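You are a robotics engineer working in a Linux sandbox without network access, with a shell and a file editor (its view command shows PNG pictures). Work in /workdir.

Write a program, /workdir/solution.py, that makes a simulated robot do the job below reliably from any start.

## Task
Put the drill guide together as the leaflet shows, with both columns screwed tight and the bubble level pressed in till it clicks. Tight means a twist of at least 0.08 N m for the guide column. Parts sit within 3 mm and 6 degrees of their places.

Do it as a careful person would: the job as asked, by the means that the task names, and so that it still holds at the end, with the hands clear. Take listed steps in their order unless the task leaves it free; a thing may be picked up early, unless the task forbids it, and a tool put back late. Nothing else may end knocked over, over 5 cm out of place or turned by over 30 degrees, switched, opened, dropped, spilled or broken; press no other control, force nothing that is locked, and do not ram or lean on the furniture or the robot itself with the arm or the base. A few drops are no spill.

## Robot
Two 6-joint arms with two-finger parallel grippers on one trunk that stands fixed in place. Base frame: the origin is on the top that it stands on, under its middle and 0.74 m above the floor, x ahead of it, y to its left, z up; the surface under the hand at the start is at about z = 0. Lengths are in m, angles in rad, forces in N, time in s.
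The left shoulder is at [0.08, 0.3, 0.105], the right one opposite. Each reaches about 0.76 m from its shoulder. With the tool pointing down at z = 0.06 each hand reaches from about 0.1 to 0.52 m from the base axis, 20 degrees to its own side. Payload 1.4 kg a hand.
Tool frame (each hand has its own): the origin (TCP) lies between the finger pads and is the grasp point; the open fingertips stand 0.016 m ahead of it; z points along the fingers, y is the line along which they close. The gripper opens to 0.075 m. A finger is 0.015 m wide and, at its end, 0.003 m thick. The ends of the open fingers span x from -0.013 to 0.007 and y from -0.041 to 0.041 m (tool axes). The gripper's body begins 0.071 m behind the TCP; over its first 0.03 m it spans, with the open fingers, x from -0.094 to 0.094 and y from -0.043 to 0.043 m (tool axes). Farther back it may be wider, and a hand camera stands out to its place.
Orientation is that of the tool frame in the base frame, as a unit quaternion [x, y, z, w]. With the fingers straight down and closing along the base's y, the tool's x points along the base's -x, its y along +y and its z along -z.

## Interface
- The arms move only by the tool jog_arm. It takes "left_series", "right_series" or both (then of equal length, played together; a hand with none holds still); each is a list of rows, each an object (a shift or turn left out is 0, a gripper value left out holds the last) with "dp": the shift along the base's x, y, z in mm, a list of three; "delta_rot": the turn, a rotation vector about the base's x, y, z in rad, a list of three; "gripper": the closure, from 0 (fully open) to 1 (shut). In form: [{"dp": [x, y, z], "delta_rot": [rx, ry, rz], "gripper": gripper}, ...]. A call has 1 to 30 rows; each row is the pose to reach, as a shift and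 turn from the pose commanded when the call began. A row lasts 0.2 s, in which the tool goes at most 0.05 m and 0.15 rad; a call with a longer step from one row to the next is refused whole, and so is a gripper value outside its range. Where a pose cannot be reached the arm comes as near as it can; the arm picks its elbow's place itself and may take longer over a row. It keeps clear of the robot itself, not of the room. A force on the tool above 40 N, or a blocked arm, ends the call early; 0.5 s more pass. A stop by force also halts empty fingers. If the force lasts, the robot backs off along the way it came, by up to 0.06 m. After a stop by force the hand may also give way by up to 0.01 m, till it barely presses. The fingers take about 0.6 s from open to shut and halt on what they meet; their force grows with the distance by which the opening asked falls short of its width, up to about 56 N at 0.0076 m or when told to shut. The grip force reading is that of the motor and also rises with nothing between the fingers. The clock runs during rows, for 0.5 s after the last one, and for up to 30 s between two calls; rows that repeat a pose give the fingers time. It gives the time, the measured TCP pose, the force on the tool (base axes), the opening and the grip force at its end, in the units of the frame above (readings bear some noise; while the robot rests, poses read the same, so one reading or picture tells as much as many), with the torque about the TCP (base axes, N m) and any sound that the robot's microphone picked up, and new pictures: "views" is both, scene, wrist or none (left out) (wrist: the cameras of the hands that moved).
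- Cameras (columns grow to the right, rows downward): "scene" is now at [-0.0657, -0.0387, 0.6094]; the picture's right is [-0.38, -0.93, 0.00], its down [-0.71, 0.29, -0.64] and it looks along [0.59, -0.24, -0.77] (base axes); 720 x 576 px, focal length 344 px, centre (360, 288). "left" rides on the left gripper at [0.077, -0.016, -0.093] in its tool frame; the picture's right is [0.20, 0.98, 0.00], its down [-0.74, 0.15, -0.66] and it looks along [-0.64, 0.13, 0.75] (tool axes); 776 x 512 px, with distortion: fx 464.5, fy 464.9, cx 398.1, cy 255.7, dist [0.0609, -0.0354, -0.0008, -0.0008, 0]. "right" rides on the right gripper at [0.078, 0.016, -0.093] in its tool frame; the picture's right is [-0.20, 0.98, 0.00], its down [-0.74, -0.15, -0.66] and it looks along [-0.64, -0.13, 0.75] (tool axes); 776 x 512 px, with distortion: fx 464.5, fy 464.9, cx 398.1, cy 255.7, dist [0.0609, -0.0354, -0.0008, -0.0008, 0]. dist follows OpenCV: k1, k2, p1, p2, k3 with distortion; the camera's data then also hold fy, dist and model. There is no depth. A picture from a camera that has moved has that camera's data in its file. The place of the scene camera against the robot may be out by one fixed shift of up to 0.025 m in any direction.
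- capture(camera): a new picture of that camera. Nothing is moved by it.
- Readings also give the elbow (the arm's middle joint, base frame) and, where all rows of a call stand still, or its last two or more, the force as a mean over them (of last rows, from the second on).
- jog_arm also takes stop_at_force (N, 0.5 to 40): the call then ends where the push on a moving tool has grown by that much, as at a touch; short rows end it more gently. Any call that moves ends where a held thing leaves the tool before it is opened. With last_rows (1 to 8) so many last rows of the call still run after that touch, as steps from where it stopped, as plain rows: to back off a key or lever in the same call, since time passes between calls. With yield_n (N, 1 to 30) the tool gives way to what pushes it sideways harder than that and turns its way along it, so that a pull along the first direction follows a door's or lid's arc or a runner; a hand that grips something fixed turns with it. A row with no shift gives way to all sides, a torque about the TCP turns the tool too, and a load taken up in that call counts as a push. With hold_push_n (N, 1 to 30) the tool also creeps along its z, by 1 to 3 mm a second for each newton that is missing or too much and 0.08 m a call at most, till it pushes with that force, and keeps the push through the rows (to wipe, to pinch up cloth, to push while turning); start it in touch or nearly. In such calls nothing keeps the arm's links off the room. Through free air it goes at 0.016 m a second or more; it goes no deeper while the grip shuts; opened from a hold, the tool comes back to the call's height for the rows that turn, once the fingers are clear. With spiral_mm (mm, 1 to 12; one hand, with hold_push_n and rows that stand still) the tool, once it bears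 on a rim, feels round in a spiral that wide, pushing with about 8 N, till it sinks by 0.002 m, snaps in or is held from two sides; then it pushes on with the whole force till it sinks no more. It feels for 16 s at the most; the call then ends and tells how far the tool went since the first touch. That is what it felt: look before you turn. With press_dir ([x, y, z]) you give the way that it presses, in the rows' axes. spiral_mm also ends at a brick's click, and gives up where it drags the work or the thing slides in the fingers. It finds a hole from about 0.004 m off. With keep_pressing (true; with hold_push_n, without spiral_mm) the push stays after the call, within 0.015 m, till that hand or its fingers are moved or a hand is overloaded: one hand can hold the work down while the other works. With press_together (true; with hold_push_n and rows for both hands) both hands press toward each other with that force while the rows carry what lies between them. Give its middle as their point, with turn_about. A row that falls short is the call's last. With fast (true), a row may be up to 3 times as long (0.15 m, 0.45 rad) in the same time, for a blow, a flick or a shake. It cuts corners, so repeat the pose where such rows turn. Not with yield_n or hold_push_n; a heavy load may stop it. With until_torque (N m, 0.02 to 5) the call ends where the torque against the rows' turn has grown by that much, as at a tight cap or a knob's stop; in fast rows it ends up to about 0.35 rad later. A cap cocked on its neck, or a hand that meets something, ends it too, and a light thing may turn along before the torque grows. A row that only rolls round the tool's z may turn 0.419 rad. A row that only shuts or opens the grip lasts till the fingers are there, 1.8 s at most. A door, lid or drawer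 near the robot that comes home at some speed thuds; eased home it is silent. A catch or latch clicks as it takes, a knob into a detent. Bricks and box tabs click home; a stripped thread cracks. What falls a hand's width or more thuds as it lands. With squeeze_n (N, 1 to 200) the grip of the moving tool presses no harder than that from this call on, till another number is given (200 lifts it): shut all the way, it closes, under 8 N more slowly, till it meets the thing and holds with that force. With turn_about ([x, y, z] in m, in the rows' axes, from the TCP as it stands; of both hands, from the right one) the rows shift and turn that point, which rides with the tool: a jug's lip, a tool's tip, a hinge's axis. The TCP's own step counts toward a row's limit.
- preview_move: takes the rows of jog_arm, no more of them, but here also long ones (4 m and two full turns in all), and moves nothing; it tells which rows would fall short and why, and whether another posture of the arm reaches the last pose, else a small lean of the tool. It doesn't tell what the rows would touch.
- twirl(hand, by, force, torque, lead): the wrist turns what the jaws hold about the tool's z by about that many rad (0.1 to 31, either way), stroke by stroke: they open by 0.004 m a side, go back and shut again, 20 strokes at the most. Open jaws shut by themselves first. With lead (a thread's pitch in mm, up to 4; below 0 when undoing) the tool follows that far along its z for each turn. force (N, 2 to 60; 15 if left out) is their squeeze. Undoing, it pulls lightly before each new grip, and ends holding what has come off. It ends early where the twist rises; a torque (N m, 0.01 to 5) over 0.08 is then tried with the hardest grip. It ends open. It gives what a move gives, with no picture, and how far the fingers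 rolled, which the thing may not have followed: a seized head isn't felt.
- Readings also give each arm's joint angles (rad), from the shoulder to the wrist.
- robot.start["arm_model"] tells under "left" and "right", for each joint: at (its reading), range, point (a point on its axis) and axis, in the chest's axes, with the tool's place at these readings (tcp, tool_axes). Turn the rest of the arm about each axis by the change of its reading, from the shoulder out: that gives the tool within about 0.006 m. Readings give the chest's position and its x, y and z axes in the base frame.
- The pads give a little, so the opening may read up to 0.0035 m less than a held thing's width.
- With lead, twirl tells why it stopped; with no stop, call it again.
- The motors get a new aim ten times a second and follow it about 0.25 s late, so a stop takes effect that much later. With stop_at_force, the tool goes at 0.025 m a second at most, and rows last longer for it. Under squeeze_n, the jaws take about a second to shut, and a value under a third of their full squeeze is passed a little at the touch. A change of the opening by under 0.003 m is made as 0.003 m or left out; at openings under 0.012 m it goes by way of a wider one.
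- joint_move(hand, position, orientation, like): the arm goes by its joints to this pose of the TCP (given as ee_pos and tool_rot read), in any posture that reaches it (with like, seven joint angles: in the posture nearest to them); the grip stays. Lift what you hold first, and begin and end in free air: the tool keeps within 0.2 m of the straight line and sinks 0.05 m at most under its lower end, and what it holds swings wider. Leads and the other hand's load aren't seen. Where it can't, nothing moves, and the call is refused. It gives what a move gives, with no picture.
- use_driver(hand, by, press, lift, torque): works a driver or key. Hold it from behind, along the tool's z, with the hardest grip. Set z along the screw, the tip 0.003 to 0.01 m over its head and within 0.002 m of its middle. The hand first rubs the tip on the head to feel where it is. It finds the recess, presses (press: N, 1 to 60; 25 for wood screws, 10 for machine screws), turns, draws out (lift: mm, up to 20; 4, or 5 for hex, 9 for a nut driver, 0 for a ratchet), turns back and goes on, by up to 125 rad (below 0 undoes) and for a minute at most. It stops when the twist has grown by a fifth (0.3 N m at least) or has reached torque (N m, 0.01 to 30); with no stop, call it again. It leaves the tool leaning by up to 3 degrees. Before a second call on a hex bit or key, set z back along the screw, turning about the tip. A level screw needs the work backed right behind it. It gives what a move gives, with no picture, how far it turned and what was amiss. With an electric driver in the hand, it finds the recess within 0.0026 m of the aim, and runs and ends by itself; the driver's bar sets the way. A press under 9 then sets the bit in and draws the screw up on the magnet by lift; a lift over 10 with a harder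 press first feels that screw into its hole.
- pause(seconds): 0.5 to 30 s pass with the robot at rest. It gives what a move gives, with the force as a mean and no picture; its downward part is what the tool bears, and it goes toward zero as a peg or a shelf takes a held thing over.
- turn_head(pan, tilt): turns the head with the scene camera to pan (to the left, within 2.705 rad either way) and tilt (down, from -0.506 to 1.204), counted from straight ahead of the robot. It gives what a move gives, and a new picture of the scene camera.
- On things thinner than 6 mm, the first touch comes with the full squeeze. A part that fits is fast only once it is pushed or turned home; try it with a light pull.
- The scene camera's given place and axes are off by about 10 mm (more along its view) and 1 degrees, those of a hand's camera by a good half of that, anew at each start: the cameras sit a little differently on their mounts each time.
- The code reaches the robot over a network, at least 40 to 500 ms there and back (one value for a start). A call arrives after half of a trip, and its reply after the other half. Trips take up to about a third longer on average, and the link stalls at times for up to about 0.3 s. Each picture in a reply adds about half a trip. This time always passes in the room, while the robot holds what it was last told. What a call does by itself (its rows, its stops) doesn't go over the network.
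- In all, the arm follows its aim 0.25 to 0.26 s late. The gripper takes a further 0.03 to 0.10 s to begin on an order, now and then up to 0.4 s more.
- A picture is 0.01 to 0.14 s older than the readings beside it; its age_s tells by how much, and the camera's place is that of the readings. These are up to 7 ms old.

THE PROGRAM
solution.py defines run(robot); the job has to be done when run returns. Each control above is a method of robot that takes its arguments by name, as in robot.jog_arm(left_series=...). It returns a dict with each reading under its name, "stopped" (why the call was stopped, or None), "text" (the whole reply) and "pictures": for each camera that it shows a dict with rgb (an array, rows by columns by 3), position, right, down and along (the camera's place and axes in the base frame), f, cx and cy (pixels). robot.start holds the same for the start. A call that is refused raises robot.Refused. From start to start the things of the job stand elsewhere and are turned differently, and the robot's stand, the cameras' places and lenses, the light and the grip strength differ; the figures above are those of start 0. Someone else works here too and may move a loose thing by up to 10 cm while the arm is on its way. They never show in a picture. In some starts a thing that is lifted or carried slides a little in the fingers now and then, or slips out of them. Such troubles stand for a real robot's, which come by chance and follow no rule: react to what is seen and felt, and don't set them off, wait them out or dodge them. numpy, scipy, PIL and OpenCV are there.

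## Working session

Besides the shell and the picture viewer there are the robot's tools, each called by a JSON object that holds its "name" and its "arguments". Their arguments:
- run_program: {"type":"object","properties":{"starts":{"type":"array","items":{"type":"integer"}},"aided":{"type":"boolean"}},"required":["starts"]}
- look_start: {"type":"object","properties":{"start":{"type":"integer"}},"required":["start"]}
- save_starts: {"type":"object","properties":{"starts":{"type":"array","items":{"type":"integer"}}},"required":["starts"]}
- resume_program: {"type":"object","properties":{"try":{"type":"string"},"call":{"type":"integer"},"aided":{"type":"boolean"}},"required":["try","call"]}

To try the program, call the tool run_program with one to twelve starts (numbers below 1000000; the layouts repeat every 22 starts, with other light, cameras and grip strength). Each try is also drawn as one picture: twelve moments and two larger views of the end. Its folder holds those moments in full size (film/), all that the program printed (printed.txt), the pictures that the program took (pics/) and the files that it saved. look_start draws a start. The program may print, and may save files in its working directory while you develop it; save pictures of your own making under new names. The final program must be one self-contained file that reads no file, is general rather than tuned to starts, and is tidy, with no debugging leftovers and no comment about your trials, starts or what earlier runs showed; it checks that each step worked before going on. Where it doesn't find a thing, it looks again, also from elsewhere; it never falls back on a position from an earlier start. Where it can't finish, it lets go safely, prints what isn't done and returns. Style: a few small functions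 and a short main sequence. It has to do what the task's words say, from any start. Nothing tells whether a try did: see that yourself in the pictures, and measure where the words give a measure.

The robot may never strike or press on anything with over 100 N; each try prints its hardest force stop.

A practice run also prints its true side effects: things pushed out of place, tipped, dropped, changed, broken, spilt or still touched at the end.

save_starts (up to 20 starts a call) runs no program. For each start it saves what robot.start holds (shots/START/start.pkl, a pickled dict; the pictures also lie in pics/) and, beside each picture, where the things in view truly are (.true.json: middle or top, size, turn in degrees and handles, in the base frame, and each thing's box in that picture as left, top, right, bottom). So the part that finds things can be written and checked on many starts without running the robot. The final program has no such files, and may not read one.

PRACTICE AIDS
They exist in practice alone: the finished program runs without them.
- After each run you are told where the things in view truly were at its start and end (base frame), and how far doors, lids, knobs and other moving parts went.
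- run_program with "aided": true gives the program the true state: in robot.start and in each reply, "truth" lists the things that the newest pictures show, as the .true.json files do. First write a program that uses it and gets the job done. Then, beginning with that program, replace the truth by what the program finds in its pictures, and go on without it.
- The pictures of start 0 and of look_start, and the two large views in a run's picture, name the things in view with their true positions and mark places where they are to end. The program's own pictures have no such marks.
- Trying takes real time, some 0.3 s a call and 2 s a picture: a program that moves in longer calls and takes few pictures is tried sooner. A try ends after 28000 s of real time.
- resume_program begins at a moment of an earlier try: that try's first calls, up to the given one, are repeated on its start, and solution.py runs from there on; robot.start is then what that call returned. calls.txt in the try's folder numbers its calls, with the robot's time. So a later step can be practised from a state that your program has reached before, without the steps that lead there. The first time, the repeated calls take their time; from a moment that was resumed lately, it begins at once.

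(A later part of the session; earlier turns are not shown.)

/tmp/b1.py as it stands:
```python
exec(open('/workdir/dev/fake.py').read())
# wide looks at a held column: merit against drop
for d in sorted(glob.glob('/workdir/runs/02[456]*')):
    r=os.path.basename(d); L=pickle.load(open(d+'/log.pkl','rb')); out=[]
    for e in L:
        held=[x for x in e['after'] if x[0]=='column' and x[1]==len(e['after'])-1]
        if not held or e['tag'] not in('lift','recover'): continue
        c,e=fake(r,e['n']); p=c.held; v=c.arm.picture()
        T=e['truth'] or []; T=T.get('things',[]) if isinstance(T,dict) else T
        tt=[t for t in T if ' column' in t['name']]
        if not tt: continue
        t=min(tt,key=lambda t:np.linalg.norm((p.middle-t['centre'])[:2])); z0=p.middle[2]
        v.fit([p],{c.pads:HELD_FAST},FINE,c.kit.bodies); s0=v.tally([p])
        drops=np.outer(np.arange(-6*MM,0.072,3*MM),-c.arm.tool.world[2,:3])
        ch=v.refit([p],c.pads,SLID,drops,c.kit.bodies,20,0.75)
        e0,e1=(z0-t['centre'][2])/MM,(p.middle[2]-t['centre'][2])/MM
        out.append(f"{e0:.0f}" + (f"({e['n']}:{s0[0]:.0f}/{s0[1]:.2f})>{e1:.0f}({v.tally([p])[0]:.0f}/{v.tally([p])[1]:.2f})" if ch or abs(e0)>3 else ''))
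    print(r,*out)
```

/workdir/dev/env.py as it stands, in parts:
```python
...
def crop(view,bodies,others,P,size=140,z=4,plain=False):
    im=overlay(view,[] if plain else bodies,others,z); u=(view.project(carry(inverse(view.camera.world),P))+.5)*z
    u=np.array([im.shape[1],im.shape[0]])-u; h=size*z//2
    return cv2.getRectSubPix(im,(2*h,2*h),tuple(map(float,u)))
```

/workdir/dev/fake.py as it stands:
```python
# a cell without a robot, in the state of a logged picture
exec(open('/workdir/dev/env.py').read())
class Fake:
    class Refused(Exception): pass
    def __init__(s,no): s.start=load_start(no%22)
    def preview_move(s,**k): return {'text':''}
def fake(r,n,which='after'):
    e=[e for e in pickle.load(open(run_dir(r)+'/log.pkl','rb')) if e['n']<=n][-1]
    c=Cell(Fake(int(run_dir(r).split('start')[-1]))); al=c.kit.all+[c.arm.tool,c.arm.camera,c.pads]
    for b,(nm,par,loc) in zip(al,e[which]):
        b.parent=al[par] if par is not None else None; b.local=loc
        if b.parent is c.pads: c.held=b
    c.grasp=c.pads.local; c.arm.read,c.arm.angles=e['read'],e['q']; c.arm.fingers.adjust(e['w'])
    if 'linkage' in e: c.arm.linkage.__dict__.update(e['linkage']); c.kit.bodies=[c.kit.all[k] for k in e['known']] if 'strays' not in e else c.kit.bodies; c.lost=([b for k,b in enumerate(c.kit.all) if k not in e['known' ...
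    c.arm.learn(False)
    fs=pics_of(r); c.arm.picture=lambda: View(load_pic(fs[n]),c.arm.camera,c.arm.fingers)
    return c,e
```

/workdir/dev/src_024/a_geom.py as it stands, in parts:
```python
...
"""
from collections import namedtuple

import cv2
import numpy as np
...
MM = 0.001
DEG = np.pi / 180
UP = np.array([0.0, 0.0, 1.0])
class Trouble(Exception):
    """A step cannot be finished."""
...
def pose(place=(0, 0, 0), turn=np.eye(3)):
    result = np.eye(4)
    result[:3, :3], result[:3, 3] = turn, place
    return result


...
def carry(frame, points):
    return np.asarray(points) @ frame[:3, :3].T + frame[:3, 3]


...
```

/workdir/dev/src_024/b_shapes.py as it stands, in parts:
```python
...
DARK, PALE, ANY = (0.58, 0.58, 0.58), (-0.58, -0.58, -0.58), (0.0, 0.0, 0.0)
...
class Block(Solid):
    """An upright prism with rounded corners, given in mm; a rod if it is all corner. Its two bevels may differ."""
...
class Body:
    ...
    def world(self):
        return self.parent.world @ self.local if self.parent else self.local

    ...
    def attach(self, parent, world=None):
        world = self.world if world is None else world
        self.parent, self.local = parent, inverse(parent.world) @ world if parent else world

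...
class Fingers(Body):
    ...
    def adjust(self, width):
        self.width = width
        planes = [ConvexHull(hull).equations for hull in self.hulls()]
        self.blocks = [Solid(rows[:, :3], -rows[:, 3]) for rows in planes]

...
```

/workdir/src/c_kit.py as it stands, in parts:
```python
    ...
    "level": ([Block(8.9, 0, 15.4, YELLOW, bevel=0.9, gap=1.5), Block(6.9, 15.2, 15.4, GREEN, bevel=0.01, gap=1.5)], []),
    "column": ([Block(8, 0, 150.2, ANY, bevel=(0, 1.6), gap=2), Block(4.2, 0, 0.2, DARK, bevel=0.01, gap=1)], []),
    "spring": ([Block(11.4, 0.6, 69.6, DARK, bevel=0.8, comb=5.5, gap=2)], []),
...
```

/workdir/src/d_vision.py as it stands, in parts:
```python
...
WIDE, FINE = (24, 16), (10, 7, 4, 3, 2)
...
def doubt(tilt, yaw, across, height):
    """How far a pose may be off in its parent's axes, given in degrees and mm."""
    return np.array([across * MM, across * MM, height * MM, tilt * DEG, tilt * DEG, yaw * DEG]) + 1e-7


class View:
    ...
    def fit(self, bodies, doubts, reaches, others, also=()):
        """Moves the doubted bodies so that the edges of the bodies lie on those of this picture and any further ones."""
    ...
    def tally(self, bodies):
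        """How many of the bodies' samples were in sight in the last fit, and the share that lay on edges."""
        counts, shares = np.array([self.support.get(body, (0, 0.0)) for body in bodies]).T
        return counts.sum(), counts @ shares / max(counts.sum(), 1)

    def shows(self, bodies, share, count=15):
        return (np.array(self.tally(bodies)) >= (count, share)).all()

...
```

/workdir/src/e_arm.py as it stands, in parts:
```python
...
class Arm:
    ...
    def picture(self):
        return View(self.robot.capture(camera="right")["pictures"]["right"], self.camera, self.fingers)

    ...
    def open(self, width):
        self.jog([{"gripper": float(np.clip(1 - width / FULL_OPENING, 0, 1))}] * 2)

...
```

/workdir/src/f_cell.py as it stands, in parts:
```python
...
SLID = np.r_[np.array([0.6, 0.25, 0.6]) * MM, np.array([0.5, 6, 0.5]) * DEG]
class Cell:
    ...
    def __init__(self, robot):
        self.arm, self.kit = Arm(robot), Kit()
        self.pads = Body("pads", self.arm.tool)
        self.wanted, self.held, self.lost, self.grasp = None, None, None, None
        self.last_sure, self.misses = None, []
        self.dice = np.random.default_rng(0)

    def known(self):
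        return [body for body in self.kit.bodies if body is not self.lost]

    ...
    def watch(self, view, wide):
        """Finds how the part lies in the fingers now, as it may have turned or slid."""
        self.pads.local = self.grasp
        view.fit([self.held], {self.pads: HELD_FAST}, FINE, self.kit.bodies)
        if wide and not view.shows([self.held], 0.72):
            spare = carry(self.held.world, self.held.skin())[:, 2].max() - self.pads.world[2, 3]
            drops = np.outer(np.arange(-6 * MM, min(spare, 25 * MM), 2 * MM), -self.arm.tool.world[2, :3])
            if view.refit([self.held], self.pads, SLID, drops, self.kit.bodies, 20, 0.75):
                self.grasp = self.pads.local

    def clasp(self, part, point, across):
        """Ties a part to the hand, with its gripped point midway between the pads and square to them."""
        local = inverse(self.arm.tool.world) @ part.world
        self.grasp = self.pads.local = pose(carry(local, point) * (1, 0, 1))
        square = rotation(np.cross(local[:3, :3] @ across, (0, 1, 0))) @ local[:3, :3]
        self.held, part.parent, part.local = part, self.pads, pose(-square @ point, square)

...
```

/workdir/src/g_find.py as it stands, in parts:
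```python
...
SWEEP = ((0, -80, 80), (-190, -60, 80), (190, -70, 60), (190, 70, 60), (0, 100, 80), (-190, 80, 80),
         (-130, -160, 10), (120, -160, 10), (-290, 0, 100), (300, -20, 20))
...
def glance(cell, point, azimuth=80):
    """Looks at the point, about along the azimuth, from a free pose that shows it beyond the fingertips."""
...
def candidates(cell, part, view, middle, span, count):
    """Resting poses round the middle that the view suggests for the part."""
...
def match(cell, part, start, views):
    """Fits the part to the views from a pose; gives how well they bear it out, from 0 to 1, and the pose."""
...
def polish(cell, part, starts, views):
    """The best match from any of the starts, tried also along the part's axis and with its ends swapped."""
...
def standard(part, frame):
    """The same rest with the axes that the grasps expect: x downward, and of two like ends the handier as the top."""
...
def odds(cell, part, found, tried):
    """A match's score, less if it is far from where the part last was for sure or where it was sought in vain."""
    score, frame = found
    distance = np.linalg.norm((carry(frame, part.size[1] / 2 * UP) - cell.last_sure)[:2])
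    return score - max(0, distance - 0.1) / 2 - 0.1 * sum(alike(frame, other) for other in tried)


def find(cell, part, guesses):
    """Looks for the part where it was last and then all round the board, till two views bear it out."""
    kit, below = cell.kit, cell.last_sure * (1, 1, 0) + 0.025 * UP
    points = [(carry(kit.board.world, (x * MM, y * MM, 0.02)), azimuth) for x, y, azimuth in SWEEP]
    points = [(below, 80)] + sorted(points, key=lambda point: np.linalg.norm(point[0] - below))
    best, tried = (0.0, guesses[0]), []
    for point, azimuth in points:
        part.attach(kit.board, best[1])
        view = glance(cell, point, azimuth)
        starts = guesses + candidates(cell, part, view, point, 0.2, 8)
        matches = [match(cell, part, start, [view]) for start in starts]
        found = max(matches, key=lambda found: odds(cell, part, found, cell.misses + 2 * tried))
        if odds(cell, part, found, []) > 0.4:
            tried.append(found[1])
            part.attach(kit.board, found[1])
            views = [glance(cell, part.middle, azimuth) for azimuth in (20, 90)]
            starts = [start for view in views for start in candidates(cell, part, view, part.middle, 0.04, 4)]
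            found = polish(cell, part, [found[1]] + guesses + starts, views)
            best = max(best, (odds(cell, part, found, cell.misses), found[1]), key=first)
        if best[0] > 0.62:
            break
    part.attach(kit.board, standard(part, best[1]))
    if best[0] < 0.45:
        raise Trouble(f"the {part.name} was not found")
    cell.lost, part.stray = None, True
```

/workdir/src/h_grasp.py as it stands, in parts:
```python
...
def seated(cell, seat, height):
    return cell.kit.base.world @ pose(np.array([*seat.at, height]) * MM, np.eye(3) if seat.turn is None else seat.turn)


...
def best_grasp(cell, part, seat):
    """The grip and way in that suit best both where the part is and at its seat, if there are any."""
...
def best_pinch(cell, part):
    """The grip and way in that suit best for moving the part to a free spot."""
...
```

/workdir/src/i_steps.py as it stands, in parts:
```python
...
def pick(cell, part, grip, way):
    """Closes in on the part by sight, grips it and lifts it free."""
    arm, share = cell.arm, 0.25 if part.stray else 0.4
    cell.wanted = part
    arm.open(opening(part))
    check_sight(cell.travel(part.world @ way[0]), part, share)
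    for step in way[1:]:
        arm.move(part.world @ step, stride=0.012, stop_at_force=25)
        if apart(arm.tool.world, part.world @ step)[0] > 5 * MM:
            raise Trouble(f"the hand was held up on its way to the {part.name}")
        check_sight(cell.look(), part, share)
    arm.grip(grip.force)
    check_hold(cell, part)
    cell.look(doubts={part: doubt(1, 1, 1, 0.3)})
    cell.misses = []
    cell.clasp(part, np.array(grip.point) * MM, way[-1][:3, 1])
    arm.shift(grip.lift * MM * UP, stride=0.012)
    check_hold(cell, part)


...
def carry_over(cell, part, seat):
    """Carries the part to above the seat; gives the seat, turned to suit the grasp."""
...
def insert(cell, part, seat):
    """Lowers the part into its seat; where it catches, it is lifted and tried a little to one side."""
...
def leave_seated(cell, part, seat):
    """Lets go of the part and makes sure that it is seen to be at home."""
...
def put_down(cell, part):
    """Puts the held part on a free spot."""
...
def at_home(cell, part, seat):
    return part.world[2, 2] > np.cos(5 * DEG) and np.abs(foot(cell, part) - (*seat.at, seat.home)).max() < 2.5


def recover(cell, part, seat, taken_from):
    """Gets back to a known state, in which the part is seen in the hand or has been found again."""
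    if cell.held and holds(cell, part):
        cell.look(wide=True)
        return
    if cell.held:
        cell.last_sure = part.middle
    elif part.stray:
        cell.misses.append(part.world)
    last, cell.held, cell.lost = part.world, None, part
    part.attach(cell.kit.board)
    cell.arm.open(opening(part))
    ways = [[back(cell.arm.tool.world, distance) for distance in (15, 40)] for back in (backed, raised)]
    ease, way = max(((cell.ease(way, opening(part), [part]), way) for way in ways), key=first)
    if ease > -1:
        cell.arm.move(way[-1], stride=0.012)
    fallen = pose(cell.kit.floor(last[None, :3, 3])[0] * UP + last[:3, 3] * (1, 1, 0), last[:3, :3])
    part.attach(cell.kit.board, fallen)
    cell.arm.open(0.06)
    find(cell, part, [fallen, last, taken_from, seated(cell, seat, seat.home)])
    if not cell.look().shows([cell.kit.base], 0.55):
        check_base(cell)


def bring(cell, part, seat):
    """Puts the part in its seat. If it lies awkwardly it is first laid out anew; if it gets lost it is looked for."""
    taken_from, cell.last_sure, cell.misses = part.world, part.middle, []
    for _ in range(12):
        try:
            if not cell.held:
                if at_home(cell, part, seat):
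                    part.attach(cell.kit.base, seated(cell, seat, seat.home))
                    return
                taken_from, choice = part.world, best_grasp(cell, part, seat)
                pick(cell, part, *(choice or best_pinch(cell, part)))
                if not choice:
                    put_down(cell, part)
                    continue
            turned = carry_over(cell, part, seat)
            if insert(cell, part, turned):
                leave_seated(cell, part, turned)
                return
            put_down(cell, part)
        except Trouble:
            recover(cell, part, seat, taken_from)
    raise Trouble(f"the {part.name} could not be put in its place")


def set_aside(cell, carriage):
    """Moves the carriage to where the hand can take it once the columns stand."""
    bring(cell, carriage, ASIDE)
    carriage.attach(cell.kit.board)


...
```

View /tmp/m.png

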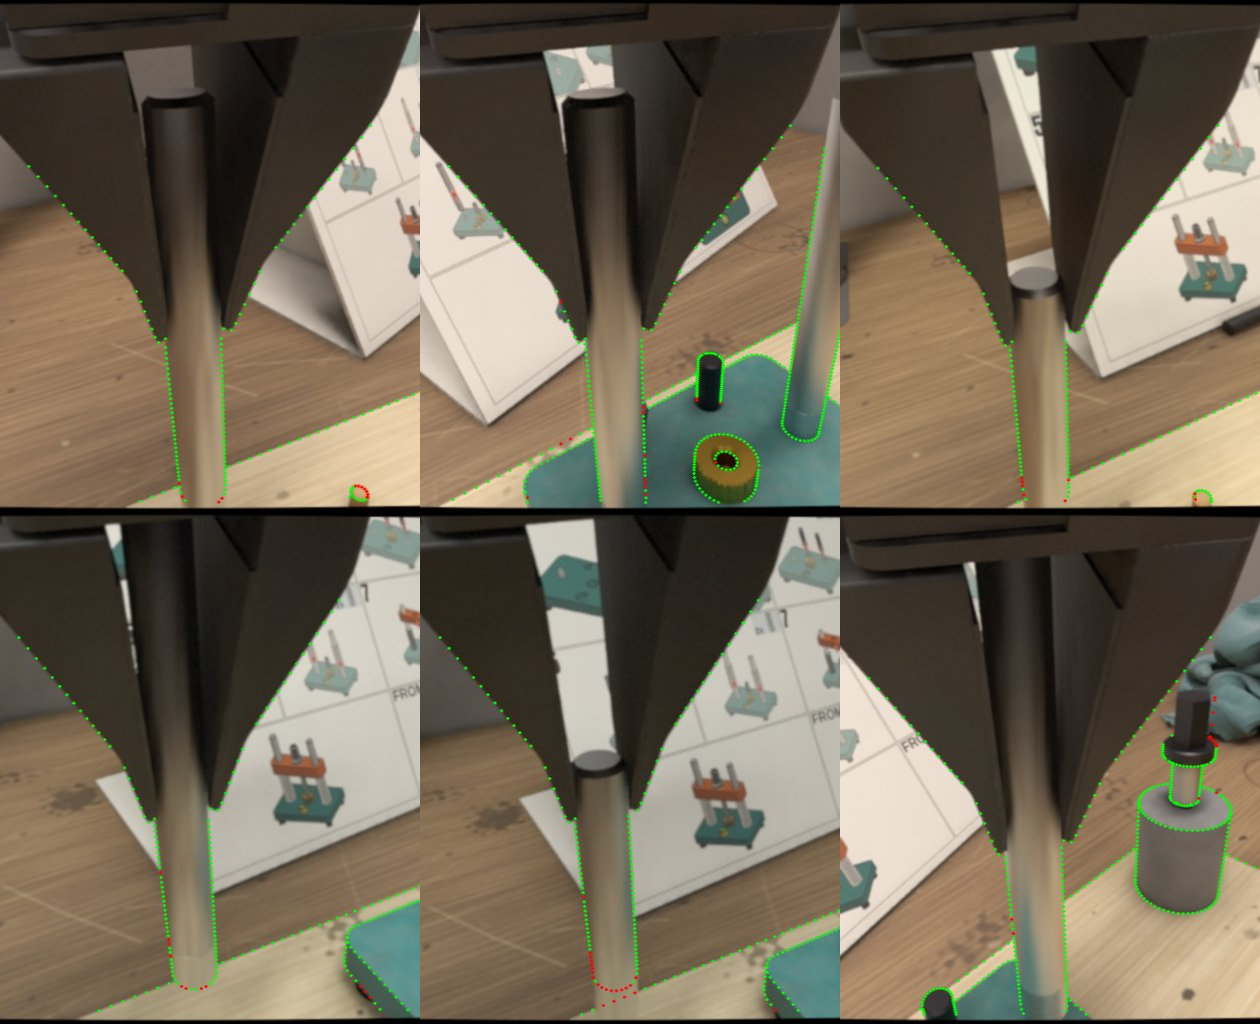

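```bash
cd /workdir; python - <<'E'
def sub(f,a,b):
    s=open(f).read(); assert s.count(a)==1,(f,a,s.count(a)); open(f,'w').write(s.replace(a,b))
sub('src/c_kit.py','''Block(4.2, 0, 0.2, DARK, bevel=0.01, gap=1)], []),''','''Block(4.2, 0, 0.2, DARK, bevel=0.01, gap=1),
                Block(6.4, 150, 150.2, ANY, bevel=0.01, gap=1)], []),''')
E
sed -i 's/02\[456\]/02[46]/' /tmp/b1.py; python /tmp/b1.py; cat > /tmp/b2.py <<'E'
exec(open('/workdir/dev/fake.py').read())
ims=[]
for r,n,dz in (('024_start2',210,18),('026_start27',121,66),('026_start31',74,65)):
    c,e=fake(r,n); p=c.held; v=c.arm.picture(); c.pads.local=pose(-dz*MM*c.arm.tool.world[2,:3])@c.pads.local
    v.fit([p],{c.pads:SLID},WIDE+FINE,c.kit.bodies); print(v.tally([p])); ims.append(crop(v,[p],c.known(),carry(p.world,(0,0,.15)),100,4))
for r,n in (('025_start5',78),('025_start5',80),('025_start5',81)):
    c,e=fake(r,n); p=c.kit.parts['column'][1]; v=c.arm.picture(); v.fit([p],{p:doubt(.3,.3,.5,.5)},FINE,c.known()); print(v.tally([p])); ims.append(crop(v,[p],c.known(),carry(p.world,(0,0,.15)),100,4))
cv2.imwrite('/tmp/m.png',np.vstack([np.hstack(ims[:3]),np.hstack(ims[3:])]))
E
python /tmp/b2.py
```

```text
024_start1 0 2 -0 3(238:77/0.95)>3(77/0.95)
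024_start11 0 1 1 1
024_start13 -0 1 1 1
024_start15 -0 2 0 1
024_start16 0 2 -0 1
024_start2 0 1 18(210:71/0.96)>-1(107/0.97) 13(211:73/0.90)>13(73/0.90)
024_start20 0 2 0 1
024_start7 -0 -0 0 1
026_start25 0 2 1 1
026_start26 -0
026_start27 -0 2 1 66(121:70/0.93)>66(70/0.93) 65(122:73/0.86)>65(73/0.86) 70(123:71/0.17)>70(71/0.17)
026_start28 -0 1 1 1
026_start29 -0 1 0 1
026_start30 -0 1 0
026_start31 0 65(74:80/0.79)>-0(135/0.90) 65(75:80/0.79)>-0(135/0.90)
026_start32 0 4(75:63/1.00)>4(63/1.00) -1
(np.float64(106.0), np.float64(0.9811320754716981))
(np.float64(106.0), np.float64(0.36792452830188677))
(np.float64(130.0), np.float64(0.8923076923076924))
(np.float64(136.0), np.float64(0.9632352941176471))
(np.float64(155.0), np.float64(0.9806451612903225))
(np.float64(144.0), np.float64(0.9583333333333334))
```

View /tmp/m.png

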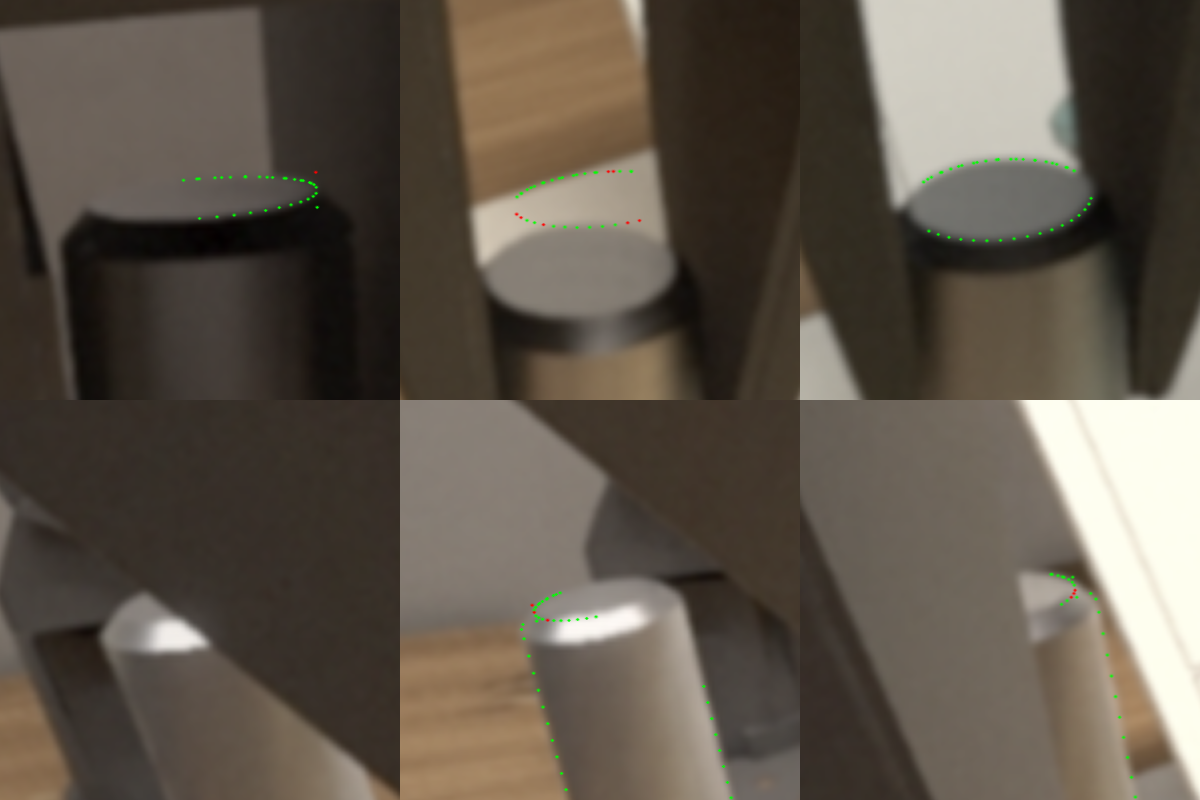

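```bash
cd /workdir; python - <<'E'
def sub(f,a,b):
    s=open(f).read(); assert s.count(a)==1,(f,a,s.count(a)); open(f,'w').write(s.replace(a,b))
G='src/g_find.py'; S='src/i_steps.py'; F='src/f_cell.py'
sub(F,'if wide and not view.shows([self.held], 0.72):','if wide and (self.held.name == "column" or not view.shows([self.held], 0.72)):')
sub(F,'min(spare, 25 * MM), 2 * MM)','spare, 2 * MM)')
s=open(G).read(); a=s.index('def find(')
s=s[:a]+'''def search(cell, part, guesses, point, azimuth, tried):
    """Looks round the point and, if something there is like the part, at that from two sides; gives its odds and pose."""
    view = glance(cell, point, azimuth)
    matches = [match(cell, part, start, [view]) for start in guesses + candidates(cell, part, view, point, 0.2, 8)]
    found = max(matches, key=lambda option: odds(cell, part, option, cell.misses + 2 * tried))
    if odds(cell, part, found, []) < 0.4:
        return 0.0, found[1]
    tried.append(found[1])
    part.attach(cell.kit.board, found[1])
    views = [glance(cell, part.middle, side) for side in (20, 90)]
    starts = [start for view in views for start in candidates(cell, part, view, part.middle, 0.04, 4)]
    found = polish(cell, part, [found[1]] + guesses + starts, views)
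    return odds(cell, part, found, cell.misses), found[1]


def find(cell, part, guesses):
    """Looks for the part where it was last and then all round the board, till two views bear it out."""
    board, below = cell.kit.board, cell.last_sure * (1, 1, 0) + 0.025 * UP
    points = [(carry(board.world, (x * MM, y * MM, 0.02)), azimuth) for x, y, azimuth in SWEEP]
    points = [(below, 80)] + sorted(points, key=lambda point: np.linalg.norm(point[0] - below))
    best, tried = (0.0, guesses[0]), []
    for point, azimuth in points:
        with suppress(Trouble):
            best = max(best, search(cell, part, guesses, point, azimuth, tried), key=first)
        part.attach(board, standard(part, best[1]))
        if best[0] > 0.62:
            break
    if best[0] < 0.45:
        raise Trouble(f"the {part.name} was not found")
    cell.lost, part.stray = None, True


'''
open(G,'w').write(s)
sub('src/a_geom.py','from collections import namedtuple\n','from collections import namedtuple\nfrom contextlib import suppress\n')
s=open(S).read(); a=s.index('def bring('); b=s.index('def set_aside(')
s=s[:a]+'''def attempt(cell, part, seat):
    """Takes the part to its seat or, if it lies awkwardly or won't go in, lays it out anew; tells whether it is seated."""
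    if not cell.held:
        if at_home(cell, part, seat):
            part.attach(cell.kit.base, seated(cell, seat, seat.home))
            return True
        choice = best_grasp(cell, part, seat)
        pick(cell, part, *(choice or best_pinch(cell, part)))
        if not choice:
            put_down(cell, part)
            return False
    turned = carry_over(cell, part, seat)
    if not insert(cell, part, turned):
        put_down(cell, part)
        return False
    leave_seated(cell, part, turned)
    return True


def bring(cell, part, seat):
    """Puts the part in its seat; if it gets lost on the way it is looked for and taken again."""
    cell.taken_from, cell.last_sure, cell.misses = part.world, part.middle, []
    troubled, lost = False, 0
    for _ in range(14):
        try:
            if troubled:
                recover(cell, part, seat)
            troubled = False
            if attempt(cell, part, seat):
                return
        except Trouble:
            troubled, lost = True, lost + (cell.lost is part)
            if lost == 2:
                raise
    raise Trouble(f"the {part.name} could not be put in its place")


'''+s[b:]
open(S,'w').write(s)
sub(S,'def recover(cell, part, seat, taken_from):','def recover(cell, part, seat):')
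sub(S,'[fallen, last, taken_from, seated','[fallen, last, cell.taken_from, seated')
sub(S,'''    cell.misses = []
    cell.clasp(''','''    cell.taken_from, cell.misses = part.world, []
    cell.clasp(''')
sub(F,'self.last_sure, self.misses = None, []','self.taken_from, self.last_sure, self.misses = None, None, []')
E
cat > /tmp/b3.py <<'E'
exec(open('/workdir/dev/fake.py').read())
# glance poses over the whole area, early and late in the job
for r,n in (('025_start3',6),('025_start3',200),('025_start20',270)):
    c,e=fake(r,n); c.held=None; c.arm.fingers.adjust(.06); got=[]
    class V:
        def keep(s,k): pass
    def travel(t): got.append(t); return V()
    c.travel=travel
    for y in (130,70,0,-70,-130,-180):
        row=[]
        for x in (-290,-220,-150,-70,0,70,150,220,290):
            try: glance(c,carry(c.kit.board.world,(x*MM,y*MM,.02)),80); T=got[-1]; row.append(f"{np.arctan2(-T[0,1],T[1,1])/DEG:4.0f}/{T[2,3]*100:2.0f}")
            except Trouble: row.append('   --  ')
        print(y,*row)
    print()
E
python /tmp/b3.py
```

```text
130   80/15   80/18   80/13   80/13   80/15   60/15   60/18   35/18   35/22
70   80/15   80/15   80/15   80/13   80/13   60/15   60/18   35/18   35/22
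0   80/13   80/13   80/13   80/12   80/13   60/15   60/18   35/18   35/22
-70   80/12   80/12   80/12   80/12   80/13   60/15   35/15   35/18   35/22
-130    --     80/12   80/12   80/12   80/12   35/13   35/15   35/18   10/18
-180    --     80/12   80/12   80/12   80/12   35/13   35/15   35/18   10/18

130   80/13   80/13   80/13   80/13   80/18   80/18   35/22   35/22   35/22
70   80/12   80/12   80/12   80/18   60/18   60/18   60/18   35/18   35/22
0   80/12   80/12  100/12   80/15   80/15   60/15   60/18   35/18   35/22
-70   80/12   80/12   80/12   80/13   80/13   60/15   35/15   35/18   35/22
-130    --     80/12   80/12   80/12   80/12   35/13   35/15   35/18   10/18
-180    --     80/12   80/12   80/12   80/12   35/13   35/15   35/18   10/18

130   80/13   80/13   80/13   80/13   80/18   35/22   60/18   35/22   35/22
70   80/12   80/12   80/12   80/18   80/18   60/18   60/18   35/18   35/22
0   80/12   80/12  100/12   80/15   80/15   60/15   35/15   35/18   35/22
-70   80/12   80/12   80/12   80/13   80/13   60/15   35/15   35/18   35/22
-130   80/12   80/12   80/12   80/12   80/12   60/15   35/15   35/18   10/18
-180    --     80/12   80/12   80/12   80/12   35/13   35/15   35/18   10/18
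```

```bash
cd /workdir; wc -l src/*.py; ls dev; ls
```

```text
   99 src/a_geom.py
  193 src/b_shapes.py
   69 src/c_kit.py
  194 src/d_vision.py
  160 src/e_arm.py
  130 src/f_cell.py
  189 src/g_find.py
  140 src/h_grasp.py
  343 src/i_steps.py
   14 src/z_main.py
 1531 total
armerr.py
calib.pkl
calib.py
crop.py
dbg.py
dims.py
e1.py
e2.py
e3.py
env.py
errmodel.py
fake.py
findtest.py
fing.pkl
fing.py
fing2.py
fit.py
geo.py
held.py
kin.py
lg.py
lib0.py
m1.png
mont.py
moves.py
poses.pkl
r1.py
r2.py
r3.py
r4.py
r5.py
r6.py
r7.py
rw.py
s.sh
src_021
src_023
src_024
sum.py
t1.py
vl.py
vm.py
x1.py
x2.py
x3.py
x4.py
x5.py
x6.py
__pycache__
b.sh
dev
pics
runs
shots
solution.py
src
start0
```

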